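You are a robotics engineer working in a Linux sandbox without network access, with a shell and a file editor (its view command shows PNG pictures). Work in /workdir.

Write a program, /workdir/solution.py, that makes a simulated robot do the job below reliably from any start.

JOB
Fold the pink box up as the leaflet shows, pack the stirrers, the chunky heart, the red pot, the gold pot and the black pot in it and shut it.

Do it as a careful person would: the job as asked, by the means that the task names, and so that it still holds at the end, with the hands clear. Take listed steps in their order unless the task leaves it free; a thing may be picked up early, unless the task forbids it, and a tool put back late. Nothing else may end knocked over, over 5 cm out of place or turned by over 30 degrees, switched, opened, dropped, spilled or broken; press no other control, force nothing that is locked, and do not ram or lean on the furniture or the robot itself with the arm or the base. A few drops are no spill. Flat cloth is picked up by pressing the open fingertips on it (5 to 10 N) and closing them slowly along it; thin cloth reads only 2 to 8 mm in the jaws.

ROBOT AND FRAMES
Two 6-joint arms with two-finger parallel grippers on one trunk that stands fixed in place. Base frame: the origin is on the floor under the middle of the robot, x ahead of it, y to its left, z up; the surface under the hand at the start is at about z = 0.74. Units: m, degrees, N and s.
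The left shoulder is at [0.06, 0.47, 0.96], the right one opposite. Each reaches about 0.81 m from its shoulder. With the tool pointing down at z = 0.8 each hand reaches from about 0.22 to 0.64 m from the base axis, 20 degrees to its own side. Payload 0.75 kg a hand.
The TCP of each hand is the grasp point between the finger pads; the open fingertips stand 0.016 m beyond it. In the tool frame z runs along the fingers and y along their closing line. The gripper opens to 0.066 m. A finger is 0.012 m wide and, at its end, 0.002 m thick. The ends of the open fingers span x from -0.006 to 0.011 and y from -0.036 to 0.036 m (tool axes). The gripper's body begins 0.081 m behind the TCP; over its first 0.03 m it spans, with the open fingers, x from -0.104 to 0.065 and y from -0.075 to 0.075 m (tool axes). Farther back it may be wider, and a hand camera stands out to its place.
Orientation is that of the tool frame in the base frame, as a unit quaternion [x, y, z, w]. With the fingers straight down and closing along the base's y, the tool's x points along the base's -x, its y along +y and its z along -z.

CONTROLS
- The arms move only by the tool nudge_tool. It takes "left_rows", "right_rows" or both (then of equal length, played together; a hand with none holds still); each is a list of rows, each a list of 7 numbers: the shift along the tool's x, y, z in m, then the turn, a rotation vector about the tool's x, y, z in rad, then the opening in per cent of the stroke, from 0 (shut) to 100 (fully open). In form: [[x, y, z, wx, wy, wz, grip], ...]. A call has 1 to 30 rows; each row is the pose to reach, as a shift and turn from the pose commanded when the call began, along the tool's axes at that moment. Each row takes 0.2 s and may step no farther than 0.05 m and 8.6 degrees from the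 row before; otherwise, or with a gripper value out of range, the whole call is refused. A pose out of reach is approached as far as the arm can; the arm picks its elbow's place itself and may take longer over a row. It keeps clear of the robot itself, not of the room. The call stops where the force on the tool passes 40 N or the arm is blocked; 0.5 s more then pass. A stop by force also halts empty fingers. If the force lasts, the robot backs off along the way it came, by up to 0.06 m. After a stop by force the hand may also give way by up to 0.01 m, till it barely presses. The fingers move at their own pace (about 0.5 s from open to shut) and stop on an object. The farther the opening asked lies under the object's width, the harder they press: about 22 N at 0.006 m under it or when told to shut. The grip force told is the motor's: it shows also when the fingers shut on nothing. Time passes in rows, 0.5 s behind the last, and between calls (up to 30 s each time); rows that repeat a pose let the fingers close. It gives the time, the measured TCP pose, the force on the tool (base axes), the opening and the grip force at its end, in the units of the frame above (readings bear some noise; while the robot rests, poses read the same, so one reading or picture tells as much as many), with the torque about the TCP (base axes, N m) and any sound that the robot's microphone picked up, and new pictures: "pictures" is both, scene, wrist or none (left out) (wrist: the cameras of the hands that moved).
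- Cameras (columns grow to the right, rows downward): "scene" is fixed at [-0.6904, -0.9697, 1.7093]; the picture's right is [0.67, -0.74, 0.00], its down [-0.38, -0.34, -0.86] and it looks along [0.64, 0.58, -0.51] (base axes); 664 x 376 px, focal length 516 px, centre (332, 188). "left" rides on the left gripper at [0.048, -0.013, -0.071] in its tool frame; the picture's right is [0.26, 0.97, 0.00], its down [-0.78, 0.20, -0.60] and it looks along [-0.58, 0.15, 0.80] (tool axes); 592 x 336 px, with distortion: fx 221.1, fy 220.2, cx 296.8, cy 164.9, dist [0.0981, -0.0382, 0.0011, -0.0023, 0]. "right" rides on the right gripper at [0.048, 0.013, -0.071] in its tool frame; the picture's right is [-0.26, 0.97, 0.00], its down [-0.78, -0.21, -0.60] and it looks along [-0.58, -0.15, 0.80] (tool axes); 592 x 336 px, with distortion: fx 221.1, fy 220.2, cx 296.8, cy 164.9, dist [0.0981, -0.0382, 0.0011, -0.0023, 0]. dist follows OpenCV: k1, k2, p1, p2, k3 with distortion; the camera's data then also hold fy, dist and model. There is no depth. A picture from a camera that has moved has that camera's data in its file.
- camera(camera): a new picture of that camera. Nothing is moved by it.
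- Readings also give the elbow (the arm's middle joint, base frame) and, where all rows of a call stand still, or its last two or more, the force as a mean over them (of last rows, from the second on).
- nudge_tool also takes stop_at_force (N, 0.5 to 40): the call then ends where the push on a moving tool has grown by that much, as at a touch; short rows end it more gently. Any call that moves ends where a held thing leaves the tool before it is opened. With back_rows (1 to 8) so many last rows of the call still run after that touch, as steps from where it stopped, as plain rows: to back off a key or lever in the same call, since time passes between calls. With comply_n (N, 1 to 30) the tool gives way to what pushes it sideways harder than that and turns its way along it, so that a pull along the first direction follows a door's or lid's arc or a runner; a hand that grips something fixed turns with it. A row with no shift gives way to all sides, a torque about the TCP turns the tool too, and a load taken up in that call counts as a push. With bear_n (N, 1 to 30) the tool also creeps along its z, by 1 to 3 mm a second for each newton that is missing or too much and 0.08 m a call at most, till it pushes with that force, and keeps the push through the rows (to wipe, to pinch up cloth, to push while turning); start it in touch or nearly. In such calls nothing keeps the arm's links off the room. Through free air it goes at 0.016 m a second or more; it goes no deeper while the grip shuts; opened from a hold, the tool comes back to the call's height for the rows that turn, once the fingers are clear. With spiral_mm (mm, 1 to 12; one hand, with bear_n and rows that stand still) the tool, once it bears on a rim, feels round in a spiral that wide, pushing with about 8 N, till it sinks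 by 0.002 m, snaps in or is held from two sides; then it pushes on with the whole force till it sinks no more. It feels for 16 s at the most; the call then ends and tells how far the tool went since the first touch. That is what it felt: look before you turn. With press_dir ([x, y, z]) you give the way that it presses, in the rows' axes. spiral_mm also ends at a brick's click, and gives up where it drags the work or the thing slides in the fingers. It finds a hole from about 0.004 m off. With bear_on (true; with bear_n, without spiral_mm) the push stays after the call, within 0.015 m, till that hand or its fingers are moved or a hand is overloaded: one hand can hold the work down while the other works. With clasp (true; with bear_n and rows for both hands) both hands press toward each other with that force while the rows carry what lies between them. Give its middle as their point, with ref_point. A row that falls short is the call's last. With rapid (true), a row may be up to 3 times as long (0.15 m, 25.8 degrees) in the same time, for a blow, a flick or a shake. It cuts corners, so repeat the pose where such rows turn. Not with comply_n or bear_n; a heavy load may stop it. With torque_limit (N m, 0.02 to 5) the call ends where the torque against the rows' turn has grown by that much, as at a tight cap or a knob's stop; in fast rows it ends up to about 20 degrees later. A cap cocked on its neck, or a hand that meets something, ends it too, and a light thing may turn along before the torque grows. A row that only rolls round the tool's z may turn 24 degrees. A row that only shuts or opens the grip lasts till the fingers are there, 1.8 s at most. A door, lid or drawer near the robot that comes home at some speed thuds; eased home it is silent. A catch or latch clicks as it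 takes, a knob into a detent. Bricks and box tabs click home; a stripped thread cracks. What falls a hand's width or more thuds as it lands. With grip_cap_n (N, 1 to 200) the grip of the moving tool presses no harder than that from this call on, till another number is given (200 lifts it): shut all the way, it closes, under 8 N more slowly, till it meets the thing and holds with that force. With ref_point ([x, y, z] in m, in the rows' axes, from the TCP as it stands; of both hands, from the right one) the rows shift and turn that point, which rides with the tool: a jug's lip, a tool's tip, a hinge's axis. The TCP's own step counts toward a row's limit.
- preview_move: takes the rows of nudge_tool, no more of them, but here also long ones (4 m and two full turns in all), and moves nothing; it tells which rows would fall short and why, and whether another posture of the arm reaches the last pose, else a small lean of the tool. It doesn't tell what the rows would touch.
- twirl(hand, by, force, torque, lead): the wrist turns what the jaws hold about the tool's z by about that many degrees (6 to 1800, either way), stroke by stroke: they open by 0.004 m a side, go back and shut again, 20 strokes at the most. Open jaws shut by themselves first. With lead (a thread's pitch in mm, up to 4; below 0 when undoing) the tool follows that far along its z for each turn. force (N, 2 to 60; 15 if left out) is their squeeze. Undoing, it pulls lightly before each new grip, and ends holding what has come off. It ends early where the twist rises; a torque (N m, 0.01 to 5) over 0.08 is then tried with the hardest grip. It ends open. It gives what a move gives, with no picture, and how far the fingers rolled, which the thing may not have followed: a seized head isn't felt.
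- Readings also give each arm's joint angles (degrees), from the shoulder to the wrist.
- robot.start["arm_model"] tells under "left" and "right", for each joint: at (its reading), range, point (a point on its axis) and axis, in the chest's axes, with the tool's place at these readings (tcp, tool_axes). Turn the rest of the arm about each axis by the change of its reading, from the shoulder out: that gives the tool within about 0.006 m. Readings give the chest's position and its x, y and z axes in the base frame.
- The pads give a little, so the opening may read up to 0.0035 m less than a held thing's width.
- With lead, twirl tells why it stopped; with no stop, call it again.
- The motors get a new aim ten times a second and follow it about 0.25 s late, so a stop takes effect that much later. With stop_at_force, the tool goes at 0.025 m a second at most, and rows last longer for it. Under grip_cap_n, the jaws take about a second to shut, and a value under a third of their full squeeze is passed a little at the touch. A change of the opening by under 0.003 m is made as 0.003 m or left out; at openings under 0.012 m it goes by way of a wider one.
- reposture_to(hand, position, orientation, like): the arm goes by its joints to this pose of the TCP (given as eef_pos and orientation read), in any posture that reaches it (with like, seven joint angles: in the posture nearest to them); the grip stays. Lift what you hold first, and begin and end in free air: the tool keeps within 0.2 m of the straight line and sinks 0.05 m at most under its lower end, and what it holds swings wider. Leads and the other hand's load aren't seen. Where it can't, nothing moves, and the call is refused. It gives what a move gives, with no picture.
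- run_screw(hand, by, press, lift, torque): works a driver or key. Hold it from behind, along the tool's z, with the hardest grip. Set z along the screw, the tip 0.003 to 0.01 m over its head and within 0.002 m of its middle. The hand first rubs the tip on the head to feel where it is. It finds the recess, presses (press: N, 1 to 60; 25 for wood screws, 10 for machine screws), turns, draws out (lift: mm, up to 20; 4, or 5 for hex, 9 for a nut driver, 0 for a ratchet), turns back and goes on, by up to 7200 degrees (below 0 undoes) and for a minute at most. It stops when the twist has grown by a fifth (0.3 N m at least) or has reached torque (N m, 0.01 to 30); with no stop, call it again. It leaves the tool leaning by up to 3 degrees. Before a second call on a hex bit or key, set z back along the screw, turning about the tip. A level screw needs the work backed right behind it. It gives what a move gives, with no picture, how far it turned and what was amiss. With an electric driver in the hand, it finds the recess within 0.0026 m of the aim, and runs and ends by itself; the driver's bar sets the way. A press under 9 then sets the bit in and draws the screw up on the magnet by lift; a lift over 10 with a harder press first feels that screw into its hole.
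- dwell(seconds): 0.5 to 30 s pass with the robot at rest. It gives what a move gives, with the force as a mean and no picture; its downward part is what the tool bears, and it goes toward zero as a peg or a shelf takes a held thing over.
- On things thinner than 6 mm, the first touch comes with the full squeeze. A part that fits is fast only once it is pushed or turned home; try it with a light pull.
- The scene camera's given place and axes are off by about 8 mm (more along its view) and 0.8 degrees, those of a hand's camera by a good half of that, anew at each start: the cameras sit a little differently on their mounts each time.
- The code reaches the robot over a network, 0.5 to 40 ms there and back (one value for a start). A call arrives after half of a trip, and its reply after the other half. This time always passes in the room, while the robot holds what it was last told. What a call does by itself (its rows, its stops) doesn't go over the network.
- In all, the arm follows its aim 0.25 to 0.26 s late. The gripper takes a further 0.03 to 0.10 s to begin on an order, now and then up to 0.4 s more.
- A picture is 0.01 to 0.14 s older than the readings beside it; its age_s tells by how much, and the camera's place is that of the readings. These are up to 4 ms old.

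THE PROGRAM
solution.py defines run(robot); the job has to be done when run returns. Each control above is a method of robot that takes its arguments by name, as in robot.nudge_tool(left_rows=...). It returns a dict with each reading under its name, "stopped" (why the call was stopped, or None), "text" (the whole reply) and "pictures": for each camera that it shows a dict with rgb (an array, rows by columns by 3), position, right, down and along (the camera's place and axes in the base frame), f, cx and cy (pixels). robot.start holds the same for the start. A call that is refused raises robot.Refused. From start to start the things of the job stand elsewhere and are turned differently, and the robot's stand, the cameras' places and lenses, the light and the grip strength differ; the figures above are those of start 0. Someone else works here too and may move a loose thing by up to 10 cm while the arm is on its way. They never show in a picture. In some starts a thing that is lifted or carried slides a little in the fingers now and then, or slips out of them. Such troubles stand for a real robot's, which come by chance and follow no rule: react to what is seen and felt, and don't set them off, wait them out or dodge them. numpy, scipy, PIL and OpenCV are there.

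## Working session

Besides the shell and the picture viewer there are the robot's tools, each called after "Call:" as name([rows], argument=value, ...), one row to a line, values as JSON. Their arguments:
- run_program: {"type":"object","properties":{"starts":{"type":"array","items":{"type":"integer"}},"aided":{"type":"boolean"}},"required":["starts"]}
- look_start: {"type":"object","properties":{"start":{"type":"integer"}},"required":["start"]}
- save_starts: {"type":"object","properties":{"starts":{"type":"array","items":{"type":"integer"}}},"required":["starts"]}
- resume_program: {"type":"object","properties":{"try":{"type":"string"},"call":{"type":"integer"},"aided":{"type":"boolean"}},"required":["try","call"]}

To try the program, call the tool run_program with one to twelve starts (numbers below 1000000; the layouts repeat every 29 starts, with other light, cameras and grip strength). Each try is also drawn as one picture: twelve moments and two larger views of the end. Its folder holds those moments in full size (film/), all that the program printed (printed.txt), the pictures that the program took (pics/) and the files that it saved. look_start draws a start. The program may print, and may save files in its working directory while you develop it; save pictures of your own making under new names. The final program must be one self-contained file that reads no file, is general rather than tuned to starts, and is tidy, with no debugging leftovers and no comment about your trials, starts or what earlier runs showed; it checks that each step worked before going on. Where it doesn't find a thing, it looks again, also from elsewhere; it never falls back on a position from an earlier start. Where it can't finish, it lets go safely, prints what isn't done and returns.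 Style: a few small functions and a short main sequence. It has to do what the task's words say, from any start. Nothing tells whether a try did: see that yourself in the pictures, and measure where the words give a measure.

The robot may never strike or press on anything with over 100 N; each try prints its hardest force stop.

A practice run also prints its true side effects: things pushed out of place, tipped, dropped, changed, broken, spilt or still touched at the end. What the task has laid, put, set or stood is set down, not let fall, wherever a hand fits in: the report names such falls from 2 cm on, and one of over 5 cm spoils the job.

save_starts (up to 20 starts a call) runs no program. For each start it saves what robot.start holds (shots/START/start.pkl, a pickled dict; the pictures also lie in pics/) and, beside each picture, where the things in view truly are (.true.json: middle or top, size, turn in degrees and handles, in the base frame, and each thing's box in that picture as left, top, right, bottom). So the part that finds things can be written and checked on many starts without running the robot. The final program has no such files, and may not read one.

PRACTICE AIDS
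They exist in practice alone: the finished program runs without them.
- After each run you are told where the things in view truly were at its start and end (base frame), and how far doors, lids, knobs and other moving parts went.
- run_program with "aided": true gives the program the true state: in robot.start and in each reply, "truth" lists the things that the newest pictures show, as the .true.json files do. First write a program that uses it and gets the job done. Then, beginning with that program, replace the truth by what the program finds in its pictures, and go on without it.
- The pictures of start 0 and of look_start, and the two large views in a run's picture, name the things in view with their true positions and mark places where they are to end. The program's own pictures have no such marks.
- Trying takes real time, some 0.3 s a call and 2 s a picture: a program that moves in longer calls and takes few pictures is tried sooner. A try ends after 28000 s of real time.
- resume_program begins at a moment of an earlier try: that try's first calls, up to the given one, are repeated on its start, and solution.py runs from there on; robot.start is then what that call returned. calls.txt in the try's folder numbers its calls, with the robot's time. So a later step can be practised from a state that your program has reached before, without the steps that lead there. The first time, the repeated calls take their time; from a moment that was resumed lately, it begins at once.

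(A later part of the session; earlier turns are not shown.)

Call:
run_program(starts=[157,158,159,160,161,162,163,164,165,166])

```text
start 157: the program ran to its end; ended at 1452 s after 713 calls; force stops 2, the hardest at 40 N; side effects: none; picture: runs/100_start157/film.png
truly, at the start (base frame, m): pink box middle [0.416, -0.146, 0.741], turned -162.0 degrees; stirrers middle [0.558, 0.147, 0.748], turned -102.0 degrees; pink box inside top [0.416, -0.148, 0.743], turned -162.0 degrees; chunky heart middle [0.297, 0.311, 0.749], turned 22.0 degrees; red pot middle [0.332, 0.107, 0.755], turned -100.0 degrees; gold pot middle [0.457, 0.299, 0.755], turned -162.0 degrees; black pot middle [0.416, 0.12, 0.755], turned -158.0 degrees; pink box right front ear middle [0.265, -0.077, 0.741], turned to -0.0 degrees (shut 90.0, open 0.0); pink box front wall middle [0.381, -0.039, 0.741], turned to -0.0 degrees (shut 90.0, open 0.0); pink box wall top middle [0.372, -0.012, 0.741], turned to -0.0 degrees (shut 90.0, open 0.0); pink box right side middle [0.3, -0.184, 0.741], turned to 0.0 degrees (shut 90.0, open 0.0); pink box inner wall middle [0.363, 0.015, 0.741], turned to -0.0 degrees (shut 90.0, open 0.0); pink box right back ear middle [0.334, -0.29, 0.741], turned to 0.0 degrees (shut 90.0, open 0.0); pink box left front ear middle [0.497, -0.001, 0.741], turned to -0.0 degrees (shut 90.0, open 0.0); pink box back wall middle [0.45, -0.253, 0.741], turned to -0.0 degrees (shut 90.0, open 0.0); pink box left side middle [0.532, -0.108, 0.741], turned to 0.0 degrees (shut 90.0, open 0.0)
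truly, at the end (base frame, m): pink box back wall middle [0.375, -0.154, 0.767], turned to 87.7 degrees (shut 90.0, open 0.0); pink box lid middle [0.375, -0.074, 0.789], turned to 94.6 degrees (shut 90.0, open 0.0); pink box wall top middle [0.375, 0.017, 0.793], turned to 88.7 degrees (shut 90.0, open 0.0); pink box right lid wing middle [0.283, -0.071, 0.769], turned to 91.9 degrees (shut 90.0, open 0.0); pink box right side middle [0.278, -0.067, 0.767], turned to 89.7 degrees (shut 90.0, open 0.0); pink box front wall middle [0.375, 0.02, 0.767], turned to 89.4 degrees (shut 90.0, open 0.0); pink box inner wall middle [0.375, 0.013, 0.768], turned to 90.5 degrees (shut 90.0, open 0.0); pink box left side middle [0.471, -0.067, 0.767], turned to 89.7 degrees (shut 90.0, open 0.0)
truly, parts that move: pink box right front ear turns from 90 (shut) to 0 (open) degrees: -0 at the start, -0.3 to 147.3 on the way, 89.6 at the end; pink box front wall turns from 90 (shut) to 0 (open) degrees: -0 at the start, -1.4 to 91.2 on the way, 89.4 at the end; pink box wall top turns from 90 (shut) to 0 (open) degrees: -0 at the start, -0.1 to 91.9 on the way, 88.7 at the end; pink box right side turns from 90 (shut) to 0 (open) degrees: 0 at the start, 0 to 133.7 on the way, 89.7 at the end; pink box inner wall turns from 90 (shut) to 0 (open) degrees: -0 at the start, -1 to 110.4 on the way, 90.5 at the end; pink box right back ear turns from 90 (shut) to 0 (open) degrees: 0 at the start, -0.1 to 148.4 on the way, 89.5 at the end; pink box left front ear turns from 90 (shut) to 0 (open) degrees: -0 at the start, -7.3 to 147.4 on the way, 89.6 at the end; pink box back wall turns from 90 (shut) to 0 (open) degrees: -0 at the start, -0.5 to 90.5 on the way, 87.7 at the end

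start 158: the program ran to its end; ended at 1553 s after 770 calls; force stops 0; side effects: none; picture: runs/100_start158/film.png
truly, at the start (base frame, m): pink box middle [0.393, -0.103, 0.741], turned -168.0 degrees; stirrers middle [0.418, 0.23, 0.748], turned 139.0 degrees; pink box inside top [0.393, -0.105, 0.743], turned -168.0 degrees; chunky heart middle [0.304, 0.297, 0.749], turned -104.0 degrees; red pot middle [0.355, 0.388, 0.755], turned -101.0 degrees; gold pot middle [0.301, 0.194, 0.755], turned 132.0 degrees; black pot middle [0.322, 0.128, 0.755], turned -91.0 degrees; pink box right front ear middle [0.25, -0.019, 0.741], turned to -0.0 degrees (shut 90.0, open 0.0); pink box front wall middle [0.369, 0.007, 0.741], turned to -0.0 degrees (shut 90.0, open 0.0); pink box wall top middle [0.363, 0.035, 0.741], turned to -0.0 degrees (shut 90.0, open 0.0); pink box right side middle [0.274, -0.129, 0.741], turned to 0.0 degrees (shut 90.0, open 0.0); pink box inner wall middle [0.357, 0.063, 0.741], turned to -0.0 degrees (shut 90.0, open 0.0); pink box right back ear middle [0.298, -0.238, 0.741], turned to 0.0 degrees (shut 90.0, open 0.0); pink box left front ear middle [0.488, 0.033, 0.741], turned to -0.0 degrees (shut 90.0, open 0.0); pink box back wall middle [0.417, -0.213, 0.741], turned to -0.0 degrees (shut 90.0, open 0.0); pink box left side middle [0.512, -0.077, 0.741], turned to 0.0 degrees (shut 90.0, open 0.0)
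truly, at the end (base frame, m): pink box back wall middle [0.373, -0.15, 0.767], turned to 87.7 degrees (shut 90.0, open 0.0); pink box lid middle [0.372, -0.069, 0.789], turned to 94.6 degrees (shut 90.0, open 0.0); pink box right lid wing middle [0.281, -0.067, 0.769], turned to 92.4 degrees (shut 90.0, open 0.0); pink box wall top middle [0.372, 0.022, 0.793], turned to 90.5 degrees (shut 90.0, open 0.0); pink box right side middle [0.276, -0.062, 0.767], turned to 89.7 degrees (shut 90.0, open 0.0); pink box front wall middle [0.372, 0.025, 0.767], turned to 89.5 degrees (shut 90.0, open 0.0); pink box inner wall middle [0.372, 0.018, 0.767], turned to 89.2 degrees (shut 90.0, open 0.0); pink box left side middle [0.469, -0.062, 0.767], turned to 89.7 degrees (shut 90.0, open 0.0)
truly, parts that move: pink box right front ear turns from 90 (shut) to 0 (open) degrees: -0 at the start, -0.4 to 147.5 on the way, 89.6 at the end; pink box front wall turns from 90 (shut) to 0 (open) degrees: -0 at the start, -2.1 to 90.6 on the way, 89.5 at the end; pink box wall top turns from 90 (shut) to 0 (open) degrees: -0 at the start, -0.1 to 93.3 on the way, 90.5 at the end; pink box right side turns from 90 (shut) to 0 (open) degrees: 0 at the start, 0 to 128.4 on the way, 89.7 at the end; pink box inner wall turns from 90 (shut) to 0 (open) degrees: -0 at the start, -1 to 109.6 on the way, 89.2 at the end; pink box right back ear turns from 90 (shut) to 0 (open) degrees: 0 at the start, 0 to 148.5 on the way, 89.5 at the end; pink box left front ear turns from 90 (shut) to 0 (open) degrees: -0 at the start, -23.5 to 146.5 on the way, 89.6 at the end; pink box back wall turns from 90 (shut) to 0 (open) degrees: -0 at the start, -0.2 to 90.5 on the way, 87.7 at the end

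start 159: the program ran to its end; ended at 1502 s after 728 calls; force stops 0; side effects: none; picture: runs/100_start159/film.png
truly, at the start (base frame, m): pink box middle [0.429, -0.071, 0.741], turned -176.0 degrees; stirrers middle [0.536, 0.284, 0.748], turned -153.0 degrees; pink box inside top [0.43, -0.073, 0.743], turned -176.0 degrees; chunky heart middle [0.334, 0.336, 0.749], turned 42.0 degrees; red pot middle [0.452, 0.183, 0.755], turned 75.0 degrees; gold pot middle [0.299, 0.249, 0.755], turned 72.0 degrees; black pot middle [0.522, 0.187, 0.755], turned -121.0 degrees; pink box right side middle [0.308, -0.081, 0.741], turned to 0.0 degrees (shut 90.0, open 0.0); pink box right front ear middle [0.299, 0.031, 0.741], turned to -0.0 degrees (shut 90.0, open 0.0); pink box front wall middle [0.421, 0.041, 0.741], turned to -0.0 degrees (shut 90.0, open 0.0); pink box wall top middle [0.418, 0.07, 0.741], turned to -0.0 degrees (shut 90.0, open 0.0); pink box right back ear middle [0.316, -0.192, 0.741], turned to 0.0 degrees (shut 90.0, open 0.0); pink box inner wall middle [0.416, 0.098, 0.741], turned to -0.0 degrees (shut 90.0, open 0.0); pink box back wall middle [0.438, -0.183, 0.741], turned to -0.0 degrees (shut 90.0, open 0.0); pink box left side middle [0.551, -0.062, 0.741], turned to 0.0 degrees (shut 90.0, open 0.0); pink box left front ear middle [0.542, 0.05, 0.741], turned to -0.0 degrees (shut 90.0, open 0.0)
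truly, at the end (base frame, m): pink box back wall middle [0.37, -0.15, 0.767], turned to 87.7 degrees (shut 90.0, open 0.0); pink box lid middle [0.369, -0.07, 0.789], turned to 94.6 degrees (shut 90.0, open 0.0); pink box wall top middle [0.369, 0.021, 0.793], turned to 90.1 degrees (shut 90.0, open 0.0); pink box right lid wing middle [0.278, -0.068, 0.769], turned to 92.0 degrees (shut 90.0, open 0.0); pink box right side middle [0.273, -0.063, 0.767], turned to 89.7 degrees (shut 90.0, open 0.0); pink box front wall middle [0.369, 0.024, 0.767], turned to 89.4 degrees (shut 90.0, open 0.0); pink box inner wall middle [0.369, 0.017, 0.767], turned to 89.1 degrees (shut 90.0, open 0.0); pink box left side middle [0.466, -0.062, 0.767], turned to 89.7 degrees (shut 90.0, open 0.0)
truly, parts that move: pink box right side turns from 90 (shut) to 0 (open) degrees: 0 at the start, 0 to 127.2 on the way, 89.7 at the end; pink box right front ear turns from 90 (shut) to 0 (open) degrees: -0 at the start, -0.5 to 147.5 on the way, 89.6 at the end; pink box front wall turns from 90 (shut) to 0 (open) degrees: -0 at the start, -1.4 to 91 on the way, 89.4 at the end; pink box wall top turns from 90 (shut) to 0 (open) degrees: -0 at the start, -0.1 to 93.6 on the way, 90.1 at the end; pink box right back ear turns from 90 (shut) to 0 (open) degrees: 0 at the start, -0.3 to 148.5 on the way, 89.5 at the end; pink box inner wall turns from 90 (shut) to 0 (open) degrees: -0 at the start, -0.8 to 109.9 on the way, 89.1 at the end; pink box back wall turns from 90 (shut) to 0 (open) degrees: -0 at the start, -1.8 to 90.5 on the way, 87.7 at the end; pink box left side turns from 90 (shut) to 0 (open) degrees: 0 at the start, 0 to 142.3 on the way, 89.7 at the end

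start 160: the program ran to its end; ended at 1492 s after 744 calls; force stops 0; side effects: none; picture: runs/100_start160/film.png
truly, at the start (base frame, m): pink box middle [0.293, -0.137, 0.741], turned 152.0 degrees; stirrers middle [0.445, 0.111, 0.748], turned 39.0 degrees; pink box inside top [0.292, -0.138, 0.743], turned 152.0 degrees; chunky heart middle [0.289, 0.336, 0.749], turned 176.0 degrees; red pot middle [0.284, 0.165, 0.755], turned 173.0 degrees; gold pot middle [0.333, 0.244, 0.755], turned 142.0 degrees; black pot middle [0.445, 0.3, 0.755], turned -108.0 degrees; pink box right front ear middle [0.238, 0.02, 0.741], turned to -0.0 degrees (shut 90.0, open 0.0); pink box front wall middle [0.345, -0.037, 0.741], turned to -0.0 degrees (shut 90.0, open 0.0); pink box wall top middle [0.359, -0.012, 0.741], turned to -0.0 degrees (shut 90.0, open 0.0); pink box inner wall middle [0.372, 0.013, 0.741], turned to -0.0 degrees (shut 90.0, open 0.0); pink box right side middle [0.185, -0.079, 0.741], turned to 0.0 degrees (shut 90.0, open 0.0); pink box left front ear middle [0.453, -0.094, 0.741], turned to -0.0 degrees (shut 90.0, open 0.0); pink box left side middle [0.401, -0.194, 0.741], turned to 0.0 degrees (shut 90.0, open 0.0); pink box back wall middle [0.24, -0.236, 0.741], turned to -0.0 degrees (shut 90.0, open 0.0); box leaflet middle [0.615, -0.063, 0.873], turned -90.0 degrees
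truly, at the end (base frame, m): pink box back wall middle [0.373, -0.155, 0.767], turned to 87.7 degrees (shut 90.0, open 0.0); pink box lid middle [0.374, -0.074, 0.789], turned to 94.6 degrees (shut 90.0, open 0.0); pink box right lid wing middle [0.283, -0.071, 0.769], turned to 92.4 degrees (shut 90.0, open 0.0); pink box wall top middle [0.375, 0.016, 0.793], turned to 89.3 degrees (shut 90.0, open 0.0); pink box right side middle [0.277, -0.066, 0.767], turned to 89.7 degrees (shut 90.0, open 0.0); pink box front wall middle [0.375, 0.02, 0.767], turned to 89.4 degrees (shut 90.0, open 0.0); pink box inner wall middle [0.375, 0.012, 0.767], turned to 89.9 degrees (shut 90.0, open 0.0); pink box left side middle [0.471, -0.068, 0.767], turned to 89.7 degrees (shut 90.0, open 0.0); box leaflet middle [0.619, -0.061, 0.873], turned -90.0 degrees
truly, parts that move: pink box right front ear turns from 90 (shut) to 0 (open) degrees: -0 at the start, -0.3 to 146.8 on the way, 89.6 at the end; pink box front wall turns from 90 (shut) to 0 (open) degrees: -0 at the start, -2 to 90.7 on the way, 89.4 at the end; pink box wall top turns from 90 (shut) to 0 (open) degrees: -0 at the start, -0.1 to 92.6 on the way, 89.3 at the end; pink box inner wall turns from 90 (shut) to 0 (open) degrees: -0 at the start, -0.9 to 109.9 on the way, 89.9 at the end; pink box right side turns from 90 (shut) to 0 (open) degrees: 0 at the start, 0 to 130.9 on the way, 89.7 at the end; pink box left front ear turns from 90 (shut) to 0 (open) degrees: -0 at the start, -19.5 to 145.8 on the way, 89.6 at the end; pink box left side turns from 90 (shut) to 0 (open) degrees: 0 at the start, 0 to 143.2 on the way, 89.7 at the end; pink box back wall turns from 90 (shut) to 0 (open) degrees: -0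 at the start, -0.4 to 90.5 on the way, 87.7 at the end

start 161: the program ran to its end; ended at 1386 s after 681 calls; force stops 0; side effects: none; picture: runs/100_start161/film.png
truly, at the start (base frame, m): pink box middle [0.366, -0.133, 0.741], turned 168.0 degrees; stirrers middle [0.503, 0.084, 0.748], turned -69.0 degrees; pink box inside top [0.366, -0.134, 0.743], turned 168.0 degrees; chunky heart middle [0.359, 0.142, 0.749], turned 98.0 degrees; red pot middle [0.337, 0.29, 0.755], turned -30.0 degrees; gold pot middle [0.413, 0.312, 0.755], turned -179.0 degrees; black pot middle [0.47, 0.315, 0.755], turned 169.0 degrees; pink box front wall middle [0.39, -0.023, 0.741], turned to -0.0 degrees (shut 90.0, open 0.0); pink box wall top middle [0.396, 0.005, 0.741], turned to -0.0 degrees (shut 90.0, open 0.0); pink box inner wall middle [0.402, 0.033, 0.741], turned to -0.0 degrees (shut 90.0, open 0.0); pink box right front ear middle [0.27, 0.003, 0.741], turned to -0.0 degrees (shut 90.0, open 0.0); pink box right side middle [0.247, -0.107, 0.741], turned to 0.0 degrees (shut 90.0, open 0.0); pink box left front ear middle [0.509, -0.048, 0.741], turned to -0.0 degrees (shut 90.0, open 0.0); pink box left side middle [0.485, -0.158, 0.741], turned to 0.0 degrees (shut 90.0, open 0.0); pink box back wall middle [0.342, -0.242, 0.741], turned to -0.0 degrees (shut 90.0, open 0.0); pink box right back ear middle [0.223, -0.216, 0.741], turned to 0.0 degrees (shut 90.0, open 0.0)
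truly, at the end (base frame, m): pink box back wall middle [0.373, -0.157, 0.767], turned to 87.7 degrees (shut 90.0, open 0.0); pink box lid middle [0.373, -0.076, 0.789], turned to 94.7 degrees (shut 90.0, open 0.0); pink box wall top middle [0.373, 0.015, 0.793], turned to 90.0 degrees (shut 90.0, open 0.0); pink box right lid wing middle [0.28, -0.074, 0.769], turned to 88.4 degrees (shut 90.0, open 0.0); pink box right side middle [0.276, -0.069, 0.767], turned to 89.6 degrees (shut 90.0, open 0.0); pink box front wall middle [0.373, 0.018, 0.767], turned to 89.5 degrees (shut 90.0, open 0.0); pink box inner wall middle [0.373, 0.011, 0.767], turned to 90.1 degrees (shut 90.0, open 0.0); pink box lid flap middle [0.373, 0.007, 0.765], turned to 84.0 degrees (shut 90.0, open 0.0); pink box left side middle [0.469, -0.069, 0.767], turned to 89.6 degrees (shut 90.0, open 0.0)
truly, parts that move: pink box front wall turns from 90 (shut) to 0 (open) degrees: -0 at the start, -2.3 to 90.9 on the way, 89.5 at the end; pink box wall top turns from 90 (shut) to 0 (open) degrees: -0 at the start, -0.1 to 92.6 on the way, 90 at the end; pink box inner wall turns from 90 (shut) to 0 (open) degrees: -0 at the start, -1 to 109.9 on the way, 90.1 at the end; pink box right front ear turns from 90 (shut) to 0 (open) degrees: -0 at the start, -0.1 to 147.7 on the way, 89.6 at the end; pink box right side turns from 90 (shut) to 0 (open) degrees: 0 at the start, 0 to 128.1 on the way, 89.6 at the end; pink box left front ear turns from 90 (shut) to 0 (open) degrees: -0 at the start, -17.1 to 146 on the way, 89.6 at the end; pink box left side turns from 90 (shut) to 0 (open) degrees: 0 at the start, 0 to 142.2 on the way, 89.6 at the end; pink box back wall turns from 90 (shut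) to 0 (open) degrees: -0 at the start, -1.4 to 90.5 on the way, 87.7 at the end

start 162: the program ran to its end; ended at 1423 s after 689 calls; force stops 0; side effects: none; picture: runs/100_start162/film.png
truly, at the start (base frame, m): pink box middle [0.367, -0.12, 0.741], turned 163.0 degrees; stirrers middle [0.55, 0.141, 0.748], turned -103.0 degrees; pink box inside top [0.367, -0.122, 0.743], turned 163.0 degrees; chunky heart middle [0.576, 0.313, 0.749], turned 178.0 degrees; red pot middle [0.38, 0.13, 0.755], turned -117.0 degrees; gold pot middle [0.315, 0.187, 0.755], turned 120.0 degrees; black pot middle [0.475, 0.199, 0.755], turned -55.0 degrees; pink box right side middle [0.25, -0.084, 0.741], turned to 0.0 degrees (shut 90.0, open 0.0); pink box front wall middle [0.4, -0.013, 0.741], turned to -0.0 degrees (shut 90.0, open 0.0); pink box right front ear middle [0.284, 0.023, 0.741], turned to -0.0 degrees (shut 90.0, open 0.0); pink box back wall middle [0.334, -0.227, 0.741], turned to -0.0 degrees (shut 90.0, open 0.0); pink box wall top middle [0.409, 0.015, 0.741], turned to -0.0 degrees (shut 90.0, open 0.0); pink box right back ear middle [0.218, -0.191, 0.741], turned to 0.0 degrees (shut 90.0, open 0.0); pink box inner wall middle [0.417, 0.042, 0.741], turned to -0.0 degrees (shut 90.0, open 0.0); pink box left side middle [0.484, -0.156, 0.741], turned to 0.0 degrees (shut 90.0, open 0.0); pink box left front ear middle [0.517, -0.048, 0.741], turned to -0.0 degrees (shut 90.0, open 0.0)
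truly, at the end (base frame, m): pink box back wall middle [0.362, -0.157, 0.767], turned to 87.7 degrees (shut 90.0, open 0.0); pink box lid middle [0.362, -0.076, 0.789], turned to 94.7 degrees (shut 90.0, open 0.0); pink box wall top middle [0.361, 0.014, 0.793], turned to 90.3 degrees (shut 90.0, open 0.0); pink box right lid wing middle [0.27, -0.074, 0.769], turned to 90.5 degrees (shut 90.0, open 0.0); pink box right side middle [0.265, -0.07, 0.767], turned to 89.7 degrees (shut 90.0, open 0.0); pink box front wall middle [0.361, 0.018, 0.767], turned to 89.4 degrees (shut 90.0, open 0.0); pink box inner wall middle [0.361, 0.011, 0.767], turned to 88.9 degrees (shut 90.0, open 0.0); pink box left side middle [0.459, -0.069, 0.767], turned to 89.7 degrees (shut 90.0, open 0.0)
truly, parts that move: pink box right side turns from 90 (shut) to 0 (open) degrees: 0 at the start, 0 to 128.3 on the way, 89.7 at the end; pink box front wall turns from 90 (shut) to 0 (open) degrees: -0 at the start, -2 to 90.8 on the way, 89.4 at the end; pink box right front ear turns from 90 (shut) to 0 (open) degrees: -0 at the start, -0.7 to 147.7 on the way, 89.6 at the end; pink box back wall turns from 90 (shut) to 0 (open) degrees: -0 at the start, -1.2 to 90.5 on the way, 87.7 at the end; pink box wall top turns from 90 (shut) to 0 (open) degrees: -0 at the start, -0.1 to 93.8 on the way, 90.3 at the end; pink box right back ear turns from 90 (shut) to 0 (open) degrees: 0 at the start, 0 to 147.4 on the way, 89.5 at the end; pink box inner wall turns from 90 (shut) to 0 (open) degrees: -0 at the start, -1.3 to 109.2 on the way, 88.9 at the end; pink box left side turns from 90 (shut) to 0 (open) degrees: 0 at the start, 0 to 141.2 on the way, 89.7 at the end

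start 163: the program ran to its end; ended at 1515 s after 740 calls; force stops 0; side effects: none; picture: runs/100_start163/film.png
truly, at the start (base frame, m): pink box middle [0.412, -0.142, 0.741], turned -169.0 degrees; pink box inside top [0.412, -0.144, 0.743], turned -169.0 degrees; chunky heart middle [0.376, 0.243, 0.749], turned -104.0 degrees; red pot middle [0.318, 0.14, 0.755], turned -164.0 degrees; gold pot middle [0.58, 0.227, 0.755], turned 98.0 degrees; black pot middle [0.396, 0.155, 0.755], turned -22.0 degrees; pink box front wall middle [0.391, -0.032, 0.741], turned to -0.0 degrees (shut 90.0, open 0.0); pink box wall top middle [0.386, -0.003, 0.741], turned to -0.0 degrees (shut 90.0, open 0.0); pink box right front ear middle [0.271, -0.054, 0.741], turned to -0.0 degrees (shut 90.0, open 0.0); pink box inner wall middle [0.381, 0.025, 0.741], turned to -0.0 degrees (shut 90.0, open 0.0); pink box right side middle [0.292, -0.165, 0.741], turned to 0.0 degrees (shut 90.0, open 0.0); pink box left front ear middle [0.511, -0.009, 0.741], turned to -0.0 degrees (shut 90.0, open 0.0); pink box left side middle [0.532, -0.119, 0.741], turned to 0.0 degrees (shut 90.0, open 0.0); pink box back wall middle [0.433, -0.252, 0.741], turned to -0.0 degrees (shut 90.0, open 0.0); pink box right back ear middle [0.313, -0.274, 0.741], turned to 0.0 degrees (shut 90.0, open 0.0); pink box left back ear middle [0.552, -0.229, 0.741], turned to 0.0 degrees (shut 90.0, open 0.0)
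truly, at the end (base frame, m): pink box middle [0.374, -0.059, 0.741], turned -179.0 degrees; pink box back wall middle [0.375, -0.147, 0.767], turned to 87.7 degrees (shut 90.0, open 0.0); pink box lid middle [0.374, -0.066, 0.789], turned to 94.6 degrees (shut 90.0, open 0.0); pink box wall top middle [0.372, 0.024, 0.792], turned to 90.8 degrees (shut 90.0, open 0.0); pink box right lid wing middle [0.282, -0.065, 0.769], turned to 90.8 degrees (shut 90.0, open 0.0); pink box right side middle [0.277, -0.061, 0.767], turned to 89.7 degrees (shut 90.0, open 0.0); pink box front wall middle [0.372, 0.028, 0.767], turned to 89.5 degrees (shut 90.0, open 0.0); pink box inner wall middle [0.372, 0.021, 0.767], turned to 88.6 degrees (shut 90.0, open 0.0); pink box left side middle [0.47, -0.057, 0.767], turned to 89.7 degrees (shut 90.0, open 0.0)
truly, parts that move: pink box front wall turns from 90 (shut) to 0 (open) degrees: -0 at the start, -1.6 to 90.6 on the way, 89.5 at the end; pink box wall top turns from 90 (shut) to 0 (open) degrees: -0 at the start, -0.1 to 93.9 on the way, 90.8 at the end; pink box right front ear turns from 90 (shut) to 0 (open) degrees: -0 at the start, -0.8 to 147.2 on the way, 89.6 at the end; pink box inner wall turns from 90 (shut) to 0 (open) degrees: -0 at the start, -1 to 109.6 on the way, 88.6 at the end; pink box right side turns from 90 (shut) to 0 (open) degrees: 0 at the start, 0 to 132.4 on the way, 89.7 at the end; pink box left front ear turns from 90 (shut) to 0 (open) degrees: -0 at the start, -19.6 to 145.8 on the way, 89.6 at the end; pink box left side turns from 90 (shut) to 0 (open) degrees: 0 at the start, 0 to 143.2 on the way, 89.7 at the end; pink box back wall turns from 90 (shut) to 0 (open) degrees: -0 at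 the start, -0.8 to 90.5 on the way, 87.7 at the end

start 164: the program ran to its end; ended at 1499 s after 725 calls; force stops 0; side effects: none; picture: runs/100_start164/film.png
truly, at the start (base frame, m): pink box middle [0.397, -0.094, 0.741], turned 152.0 degrees; stirrers middle [0.526, 0.32, 0.748], turned 136.0 degrees; pink box inside top [0.396, -0.095, 0.743], turned 152.0 degrees; chunky heart middle [0.501, 0.216, 0.749], turned -38.0 degrees; red pot middle [0.421, 0.242, 0.755], turned 65.0 degrees; gold pot middle [0.396, 0.323, 0.755], turned -111.0 degrees; black pot middle [0.333, 0.239, 0.755], turned -169.0 degrees; pink box right side middle [0.289, -0.037, 0.741], turned to 0.0 degrees (shut 90.0, open 0.0); pink box right front ear middle [0.341, 0.063, 0.741], turned to -0.0 degrees (shut 90.0, open 0.0); pink box right back ear middle [0.237, -0.136, 0.741], turned to 0.0 degrees (shut 90.0, open 0.0); pink box front wall middle [0.449, 0.005, 0.741], turned to -0.0 degrees (shut 90.0, open 0.0); pink box wall top middle [0.463, 0.031, 0.741], turned to -0.0 degrees (shut 90.0, open 0.0); pink box inner wall middle [0.476, 0.056, 0.741], turned to -0.0 degrees (shut 90.0, open 0.0); pink box back wall middle [0.344, -0.193, 0.741], turned to -0.0 degrees (shut 90.0, open 0.0); pink box right lid wing middle [0.194, -0.238, 0.741], turned to 0.0 degrees (shut 90.0, open 0.0); pink box left side middle [0.505, -0.151, 0.741], turned to 0.0 degrees (shut 90.0, open 0.0)
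truly, at the end (base frame, m): pink box back wall middle [0.369, -0.156, 0.767], turned to 87.7 degrees (shut 90.0, open 0.0); pink box lid middle [0.369, -0.075, 0.789], turned to 94.6 degrees (shut 90.0, open 0.0); pink box wall top middle [0.369, 0.015, 0.793], turned to 89.5 degrees (shut 90.0, open 0.0); pink box right lid wing middle [0.278, -0.073, 0.769], turned to 93.6 degrees (shut 90.0, open 0.0); pink box right side middle [0.272, -0.068, 0.767], turned to 89.7 degrees (shut 90.0, open 0.0); pink box front wall middle [0.369, 0.018, 0.767], turned to 89.4 degrees (shut 90.0, open 0.0); pink box inner wall middle [0.369, 0.011, 0.767], turned to 89.7 degrees (shut 90.0, open 0.0); pink box left side middle [0.466, -0.068, 0.767], turned to 89.7 degrees (shut 90.0, open 0.0)
truly, parts that move: pink box right side turns from 90 (shut) to 0 (open) degrees: 0 at the start, 0 to 132.8 on the way, 89.7 at the end; pink box right front ear turns from 90 (shut) to 0 (open) degrees: -0 at the start, -1.2 to 146.9 on the way, 89.6 at the end; pink box right back ear turns from 90 (shut) to 0 (open) degrees: 0 at the start, -1.2 to 147.4 on the way, 89.5 at the end; pink box front wall turns from 90 (shut) to 0 (open) degrees: -0 at the start, -1.5 to 90.9 on the way, 89.4 at the end; pink box wall top turns from 90 (shut) to 0 (open) degrees: -0 at the start, -0.1 to 93.1 on the way, 89.5 at the end; pink box inner wall turns from 90 (shut) to 0 (open) degrees: -0 at the start, -0.9 to 109.7 on the way, 89.7 at the end; pink box back wall turns from 90 (shut) to 0 (open) degrees: -0 at the start, -1.5 to 90.5 on the way, 87.7 at the end; pink box right lid wing turns from 90 (shut) to 0 (open) degrees: 0 at the start, 0 to 158.7 on the way, 93.6 at the end

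start 165: the program ran to its end; ended at 1480 s after 732 calls; force stops 0; side effects: none; picture: runs/100_start165/film.png
truly, at the start (base frame, m): pink box middle [0.382, -0.135, 0.741], turned 173.0 degrees; stirrers middle [0.476, 0.175, 0.748], turned -93.0 degrees; pink box inside top [0.382, -0.137, 0.743], turned 173.0 degrees; chunky heart middle [0.579, 0.203, 0.749], turned -89.0 degrees; red pot middle [0.386, 0.18, 0.755], turned -136.0 degrees; gold pot middle [0.303, 0.199, 0.755], turned -81.0 degrees; black pot middle [0.461, 0.333, 0.755], turned 150.0 degrees; pink box right side middle [0.261, -0.12, 0.741], turned to 0.0 degrees (shut 90.0, open 0.0); pink box right front ear middle [0.276, -0.008, 0.741], turned to -0.0 degrees (shut 90.0, open 0.0); pink box front wall middle [0.397, -0.024, 0.741], turned to -0.0 degrees (shut 90.0, open 0.0); pink box wall top middle [0.4, 0.005, 0.741], turned to -0.0 degrees (shut 90.0, open 0.0); pink box right back ear middle [0.247, -0.23, 0.741], turned to 0.0 degrees (shut 90.0, open 0.0); pink box inner wall middle [0.404, 0.033, 0.741], turned to -0.0 degrees (shut 90.0, open 0.0); pink box back wall middle [0.368, -0.246, 0.741], turned to -0.0 degrees (shut 90.0, open 0.0); pink box left side middle [0.504, -0.15, 0.741], turned to 0.0 degrees (shut 90.0, open 0.0); pink box left front ear middle [0.518, -0.039, 0.741], turned to -0.0 degrees (shut 90.0, open 0.0)
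truly, at the end (base frame, m): pink box back wall middle [0.374, -0.158, 0.767], turned to 87.7 degrees (shut 90.0, open 0.0); pink box lid middle [0.376, -0.078, 0.789], turned to 94.6 degrees (shut 90.0, open 0.0); pink box wall top middle [0.378, 0.013, 0.793], turned to 88.6 degrees (shut 90.0, open 0.0); pink box right lid wing middle [0.285, -0.073, 0.769], turned to 93.7 degrees (shut 90.0, open 0.0); pink box right side middle [0.279, -0.069, 0.767], turned to 89.7 degrees (shut 90.0, open 0.0); pink box front wall middle [0.378, 0.016, 0.767], turned to 89.4 degrees (shut 90.0, open 0.0); pink box inner wall middle [0.378, 0.009, 0.768], turned to 90.6 degrees (shut 90.0, open 0.0); pink box left side middle [0.473, -0.073, 0.767], turned to 89.7 degrees (shut 90.0, open 0.0)
truly, parts that move: pink box right side turns from 90 (shut) to 0 (open) degrees: 0 at the start, 0 to 129.3 on the way, 89.7 at the end; pink box right front ear turns from 90 (shut) to 0 (open) degrees: -0 at the start, -0.4 to 147.4 on the way, 89.6 at the end; pink box front wall turns from 90 (shut) to 0 (open) degrees: -0 at the start, -2 to 90.7 on the way, 89.4 at the end; pink box wall top turns from 90 (shut) to 0 (open) degrees: -0 at the start, -0.1 to 92.3 on the way, 88.6 at the end; pink box right back ear turns from 90 (shut) to 0 (open) degrees: 0 at the start, -0.1 to 148.3 on the way, 89.5 at the end; pink box inner wall turns from 90 (shut) to 0 (open) degrees: -0 at the start, -1 to 109.9 on the way, 90.6 at the end; pink box back wall turns from 90 (shut) to 0 (open) degrees: -0 at the start, -1.4 to 90.5 on the way, 87.7 at the end; pink box left side turns from 90 (shut) to 0 (open) degrees: 0 at the start, 0 to 140.6 on the way, 89.7 at the end

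start 166: the program ran to its end; ended at 1532 s after 759 calls; force stops 0; side effects: none; picture: runs/100_start166/film.png
truly, at the start (base frame, m): pink box middle [0.367, -0.062, 0.741], turned -170.0 degrees; stirrers middle [0.573, 0.274, 0.748], turned -46.0 degrees; pink box inside top [0.367, -0.063, 0.743], turned -170.0 degrees; chunky heart middle [0.314, 0.34, 0.749], turned -118.0 degrees; red pot middle [0.424, 0.228, 0.755], turned -118.0 degrees; gold pot middle [0.506, 0.387, 0.755], turned -175.0 degrees; black pot middle [0.434, 0.357, 0.755], turned 2.0 degrees; pink box right front ear middle [0.227, 0.029, 0.741], turned to -0.0 degrees (shut 90.0, open 0.0); pink box front wall middle [0.348, 0.049, 0.741], turned to -0.0 degrees (shut 90.0, open 0.0); pink box wall top middle [0.343, 0.078, 0.741], turned to -0.0 degrees (shut 90.0, open 0.0); pink box right side middle [0.246, -0.082, 0.741], turned to 0.0 degrees (shut 90.0, open 0.0); pink box inner wall middle [0.338, 0.106, 0.741], turned to -0.0 degrees (shut 90.0, open 0.0); pink box left front ear middle [0.468, 0.07, 0.741], turned to -0.0 degrees (shut 90.0, open 0.0); pink box right back ear middle [0.265, -0.192, 0.741], turned to 0.0 degrees (shut 90.0, open 0.0); pink box back wall middle [0.386, -0.172, 0.741], turned to -0.0 degrees (shut 90.0, open 0.0); pink box left side middle [0.487, -0.041, 0.741], turned to 0.0 degrees (shut 90.0, open 0.0)
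truly, at the end (base frame, m): pink box middle [0.365, -0.067, 0.741], turned 180.0 degrees; pink box back wall middle [0.365, -0.155, 0.767], turned to 87.7 degrees (shut 90.0, open 0.0); pink box lid middle [0.365, -0.074, 0.789], turned to 94.6 degrees (shut 90.0, open 0.0); pink box wall top middle [0.365, 0.016, 0.793], turned to 87.5 degrees (shut 90.0, open 0.0); pink box right lid wing middle [0.273, -0.072, 0.769], turned to 88.0 degrees (shut 90.0, open 0.0); pink box right side middle [0.269, -0.067, 0.767], turned to 89.6 degrees (shut 90.0, open 0.0); pink box front wall middle [0.365, 0.02, 0.767], turned to 89.4 degrees (shut 90.0, open 0.0); pink box inner wall middle [0.365, 0.013, 0.768], turned to 91.7 degrees (shut 90.0, open 0.0); pink box left side middle [0.462, -0.067, 0.767], turned to 89.6 degrees (shut 90.0, open 0.0)
truly, parts that move: pink box right front ear turns from 90 (shut) to 0 (open) degrees: -0 at the start, -0.7 to 147.3 on the way, 89.6 at the end; pink box front wall turns from 90 (shut) to 0 (open) degrees: -0 at the start, -1.8 to 91.3 on the way, 89.4 at the end; pink box wall top turns from 90 (shut) to 0 (open) degrees: -0 at the start, -0.1 to 90.7 on the way, 87.5 at the end; pink box right side turns from 90 (shut) to 0 (open) degrees: 0 at the start, 0 to 128.5 on the way, 89.6 at the end; pink box inner wall turns from 90 (shut) to 0 (open) degrees: -0 at the start, -1.4 to 110.6 on the way, 91.7 at the end; pink box left front ear turns from 90 (shut) to 0 (open) degrees: -0 at the start, -15.1 to 146 on the way, 89.6 at the end; pink box right back ear turns from 90 (shut) to 0 (open) degrees: 0 at the start, 0 to 148.1 on the way, 89.6 at the end; pink box back wall turns from 90 (shut) to 0 (open) degrees: -0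 at the start, -1.2 to 90.5 on the way, 87.7 at the end
```

```bash
cd /workdir && wc -c runs/100_start*/printed.txt && cat runs/100_start*/printed.txt; python3 tmp/chk2.py 'runs/100_start*' 4; cat tmp/chk2.py; cat tmp/chk.py
```

```text
0 runs/100_start157/printed.txt
0 runs/100_start158/printed.txt
0 runs/100_start159/printed.txt
0 runs/100_start160/printed.txt
0 runs/100_start161/printed.txt
0 runs/100_start162/printed.txt
0 runs/100_start163/printed.txt
0 runs/100_start164/printed.txt
0 runs/100_start165/printed.txt
0 runs/100_start166/printed.txt
0 total
"""Montage: for each run the last left look of the packing."""
import sys,glob,cv2,numpy as np,os
num=lambda p:int(os.path.basename(p).split('_')[0])
tiles=[]
for d in sorted(glob.glob('runs/'+sys.argv[1])):
    n=max(map(num,glob.glob(d+'/pics/*_right.png')))
    p=max((p for p in glob.glob(d+'/pics/*_left.png') if num(p)<n),key=num)
    t=cv2.imread(p)[40:250,190:430].copy(); cv2.putText(t,d[-3:],(4,18),0,0.6,(0,255,255),2)
    tiles.append(t)
k=int(sys.argv[2]) if len(sys.argv)>2 else 5
while len(tiles)%k: tiles.append(tiles[0]*0)
cv2.imwrite('tmp/m.png',np.vstack([np.hstack(tiles[i:i+k]) for i in range(0,len(tiles),k)]))
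"""Montage: for each run the right hand's look into the box before shutting, and the last left look."""
import sys,glob,cv2,numpy as np,os
tiles=[]
for d in sorted(glob.glob('runs/'+sys.argv[1])):
    r=sorted(glob.glob(d+'/pics/*_right.png'),key=lambda p:int(os.path.basename(p).split('_')[0]))[-1]
    n=int(os.path.basename(r).split('_')[0])
    ls=sorted(glob.glob(d+'/pics/*_left.png'),key=lambda p:int(os.path.basename(p).split('_')[0]))
    after=[p for p in ls if int(os.path.basename(p).split('_')[0])>n]
    a=cv2.imread(after[0])[20:270,130:470]; b=cv2.imread(ls[-1])[0:250,130:470]
    t=np.hstack([a,b]); cv2.putText(t,d[-3:],(4,18),0,0.6,(0,255,255),2)
    tiles.append(cv2.resize(t,None,fx=0.75,fy=0.75,interpolation=cv2.INTER_AREA))
while len(tiles)%3: tiles.append(tiles[0]*0)
cv2.imwrite('tmp/m.png',np.vstack([np.hstack(tiles[i:i+3]) for i in range(0,len(tiles),3)]))Traceback (most recent call last):
  File "/workdir/tmp/chk2.py", line 12, in <module>
    cv2.imwrite('tmp/m.png',np.vstack([np.hstack(tiles[i:i+k]) for i in range(0,len(tiles),k)]))
                            ~~~~~~~~~^^^^^^^^^^^^^^^^^^^^^^^^^^^^^^^^^^^^^^^^^^^^^^^^^^^^^^^^^^
    return _nx.concatenate(arrs, 0, dtype=dtype, casting=casting)
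           ~~~~~~~~~~~~~~~^^^^^^^^^^^^^^^^^^^^^^^^^^^^^^^^^^^^^^^
ValueError: need at least one array to concatenate
```

View /workdir/runs/100_start161/film.png

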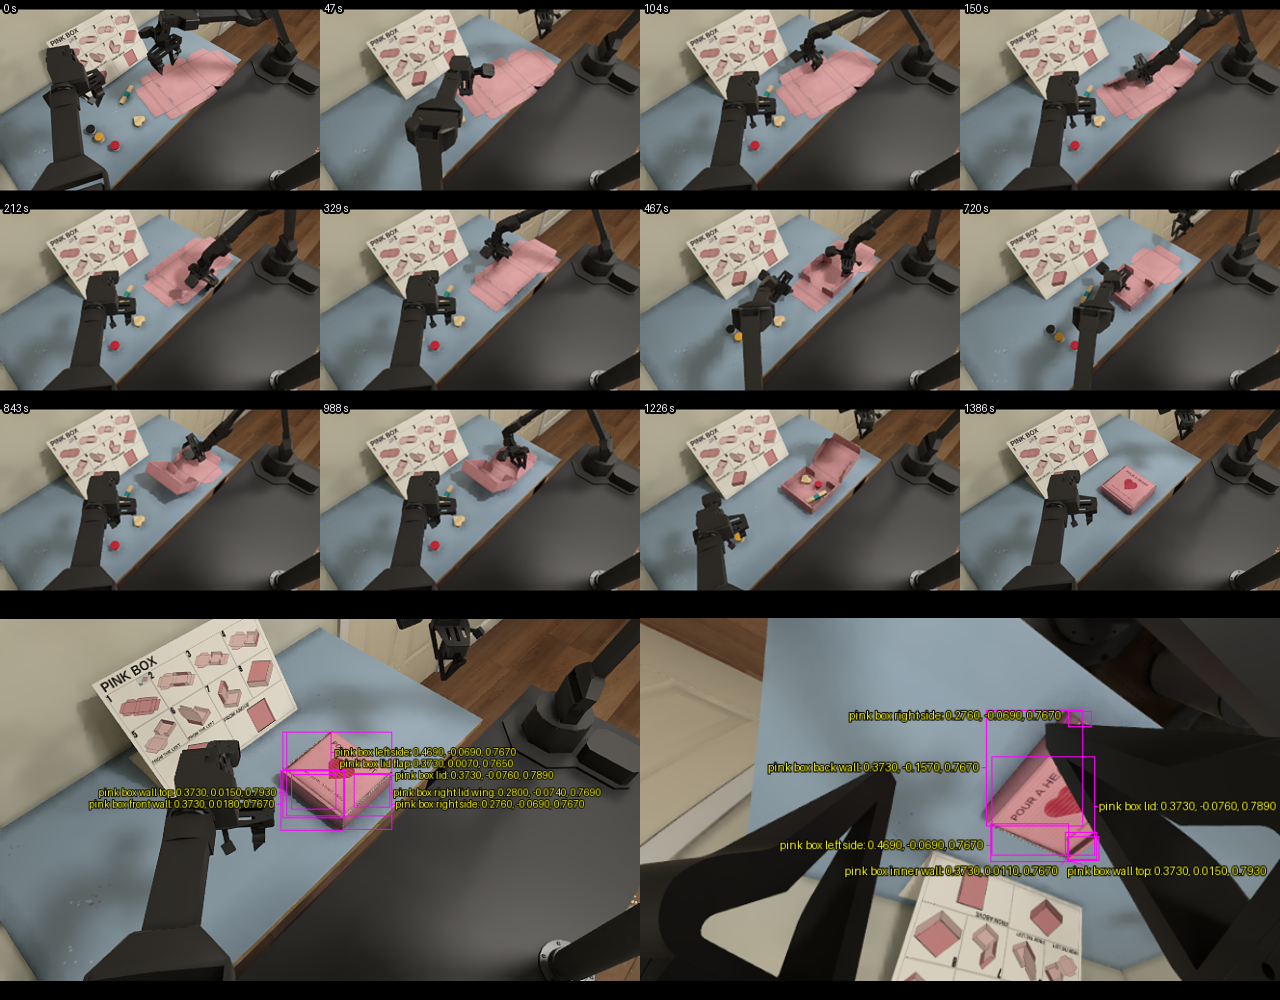

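```bash
cd /workdir && python3 tmp/chk2.py '100_start*' 5 && cp tmp/m.png tmp/m_contents.png && python3 tmp/chk.py '100_start*' && cp tmp/m.png tmp/m_shut.png
```

```text
(no output)
```

View /workdir/tmp/m_contents.png

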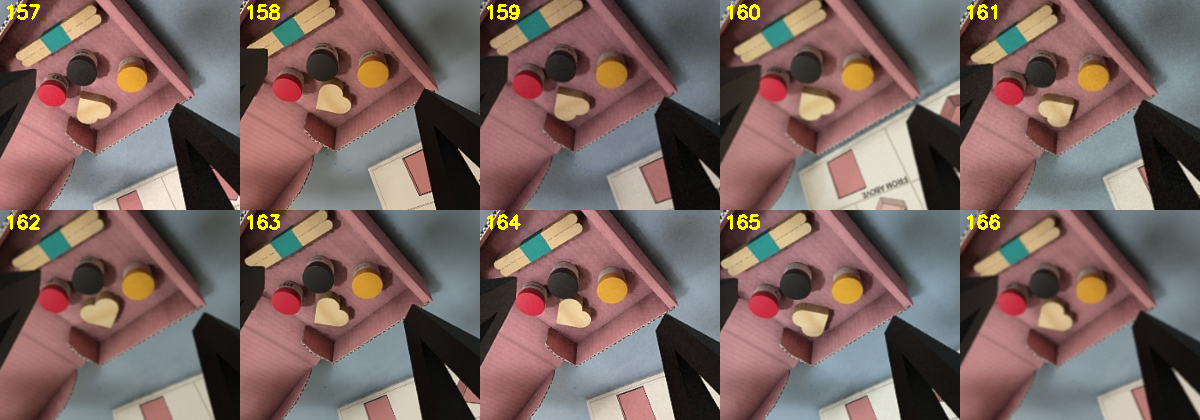

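View /workdir/tmp/m_shut.png

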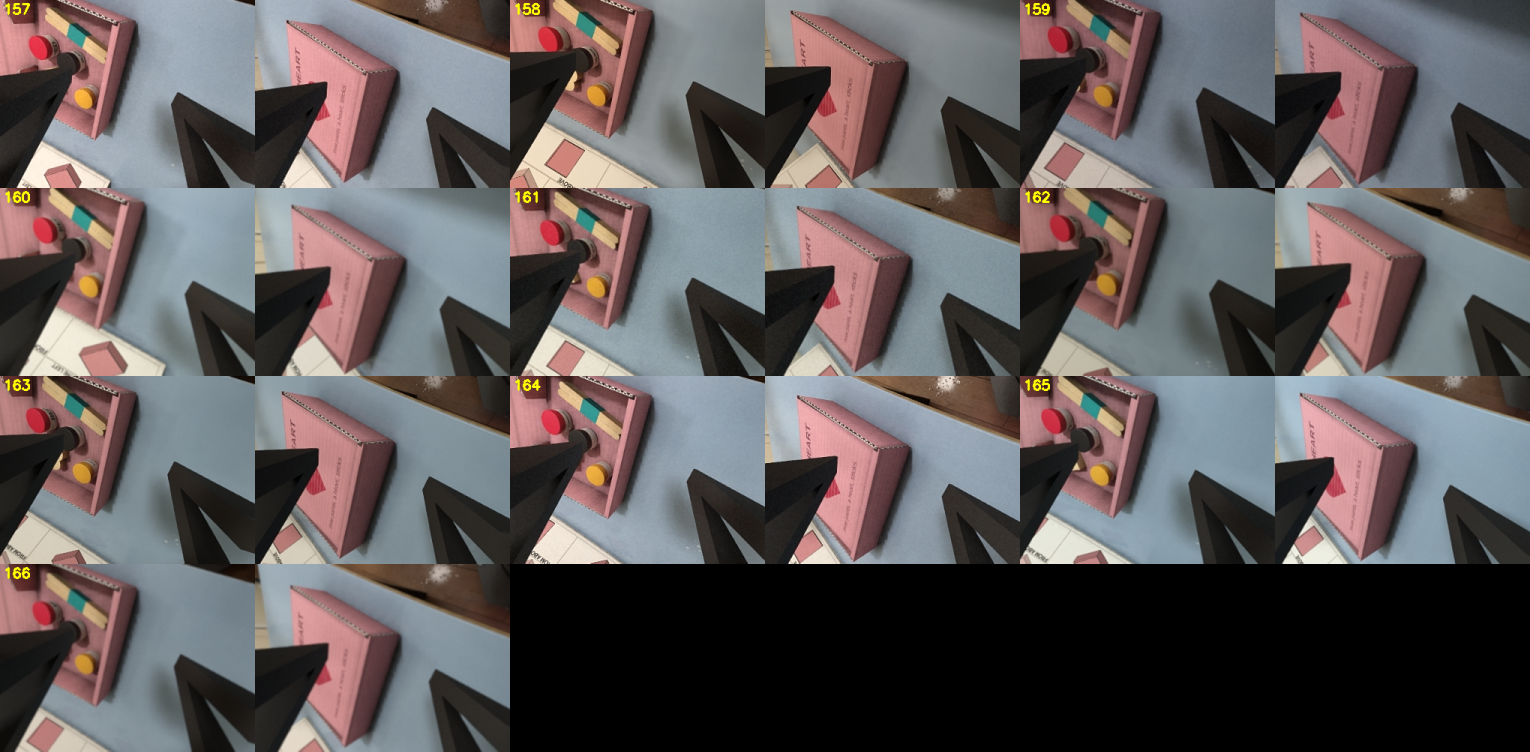

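```bash
cd /workdir && cp solution.py tmp/final_ok_100.py && rm -rf tmp/v3_100 && cp -r v3 tmp/v3_100; ls runs/100_start157 runs/100_start157/film; grep -n -i -E "stop" runs/100_start157/calls.txt | cut -c1-260 | head; head -5 runs/100_start157/calls.txt | cut -c1-300
```

```text
runs/100_start157:
calls.txt
film
film.png
pics
printed.txt
solution.py

runs/100_start157/film:
00_0s.png
01_47s.png
02_99s.png
03_155s.png
04_215s.png
05_341s.png
06_484s.png
07_742s.png
08_869s.png
09_1016s.png
10_1254s.png
11_1452s.png
1 0.8 s reposture_to
2 1.5 s reposture_to
3 5.2 s nudge_tool
4 7.3 s nudge_tool
5 7.3 s camera
```

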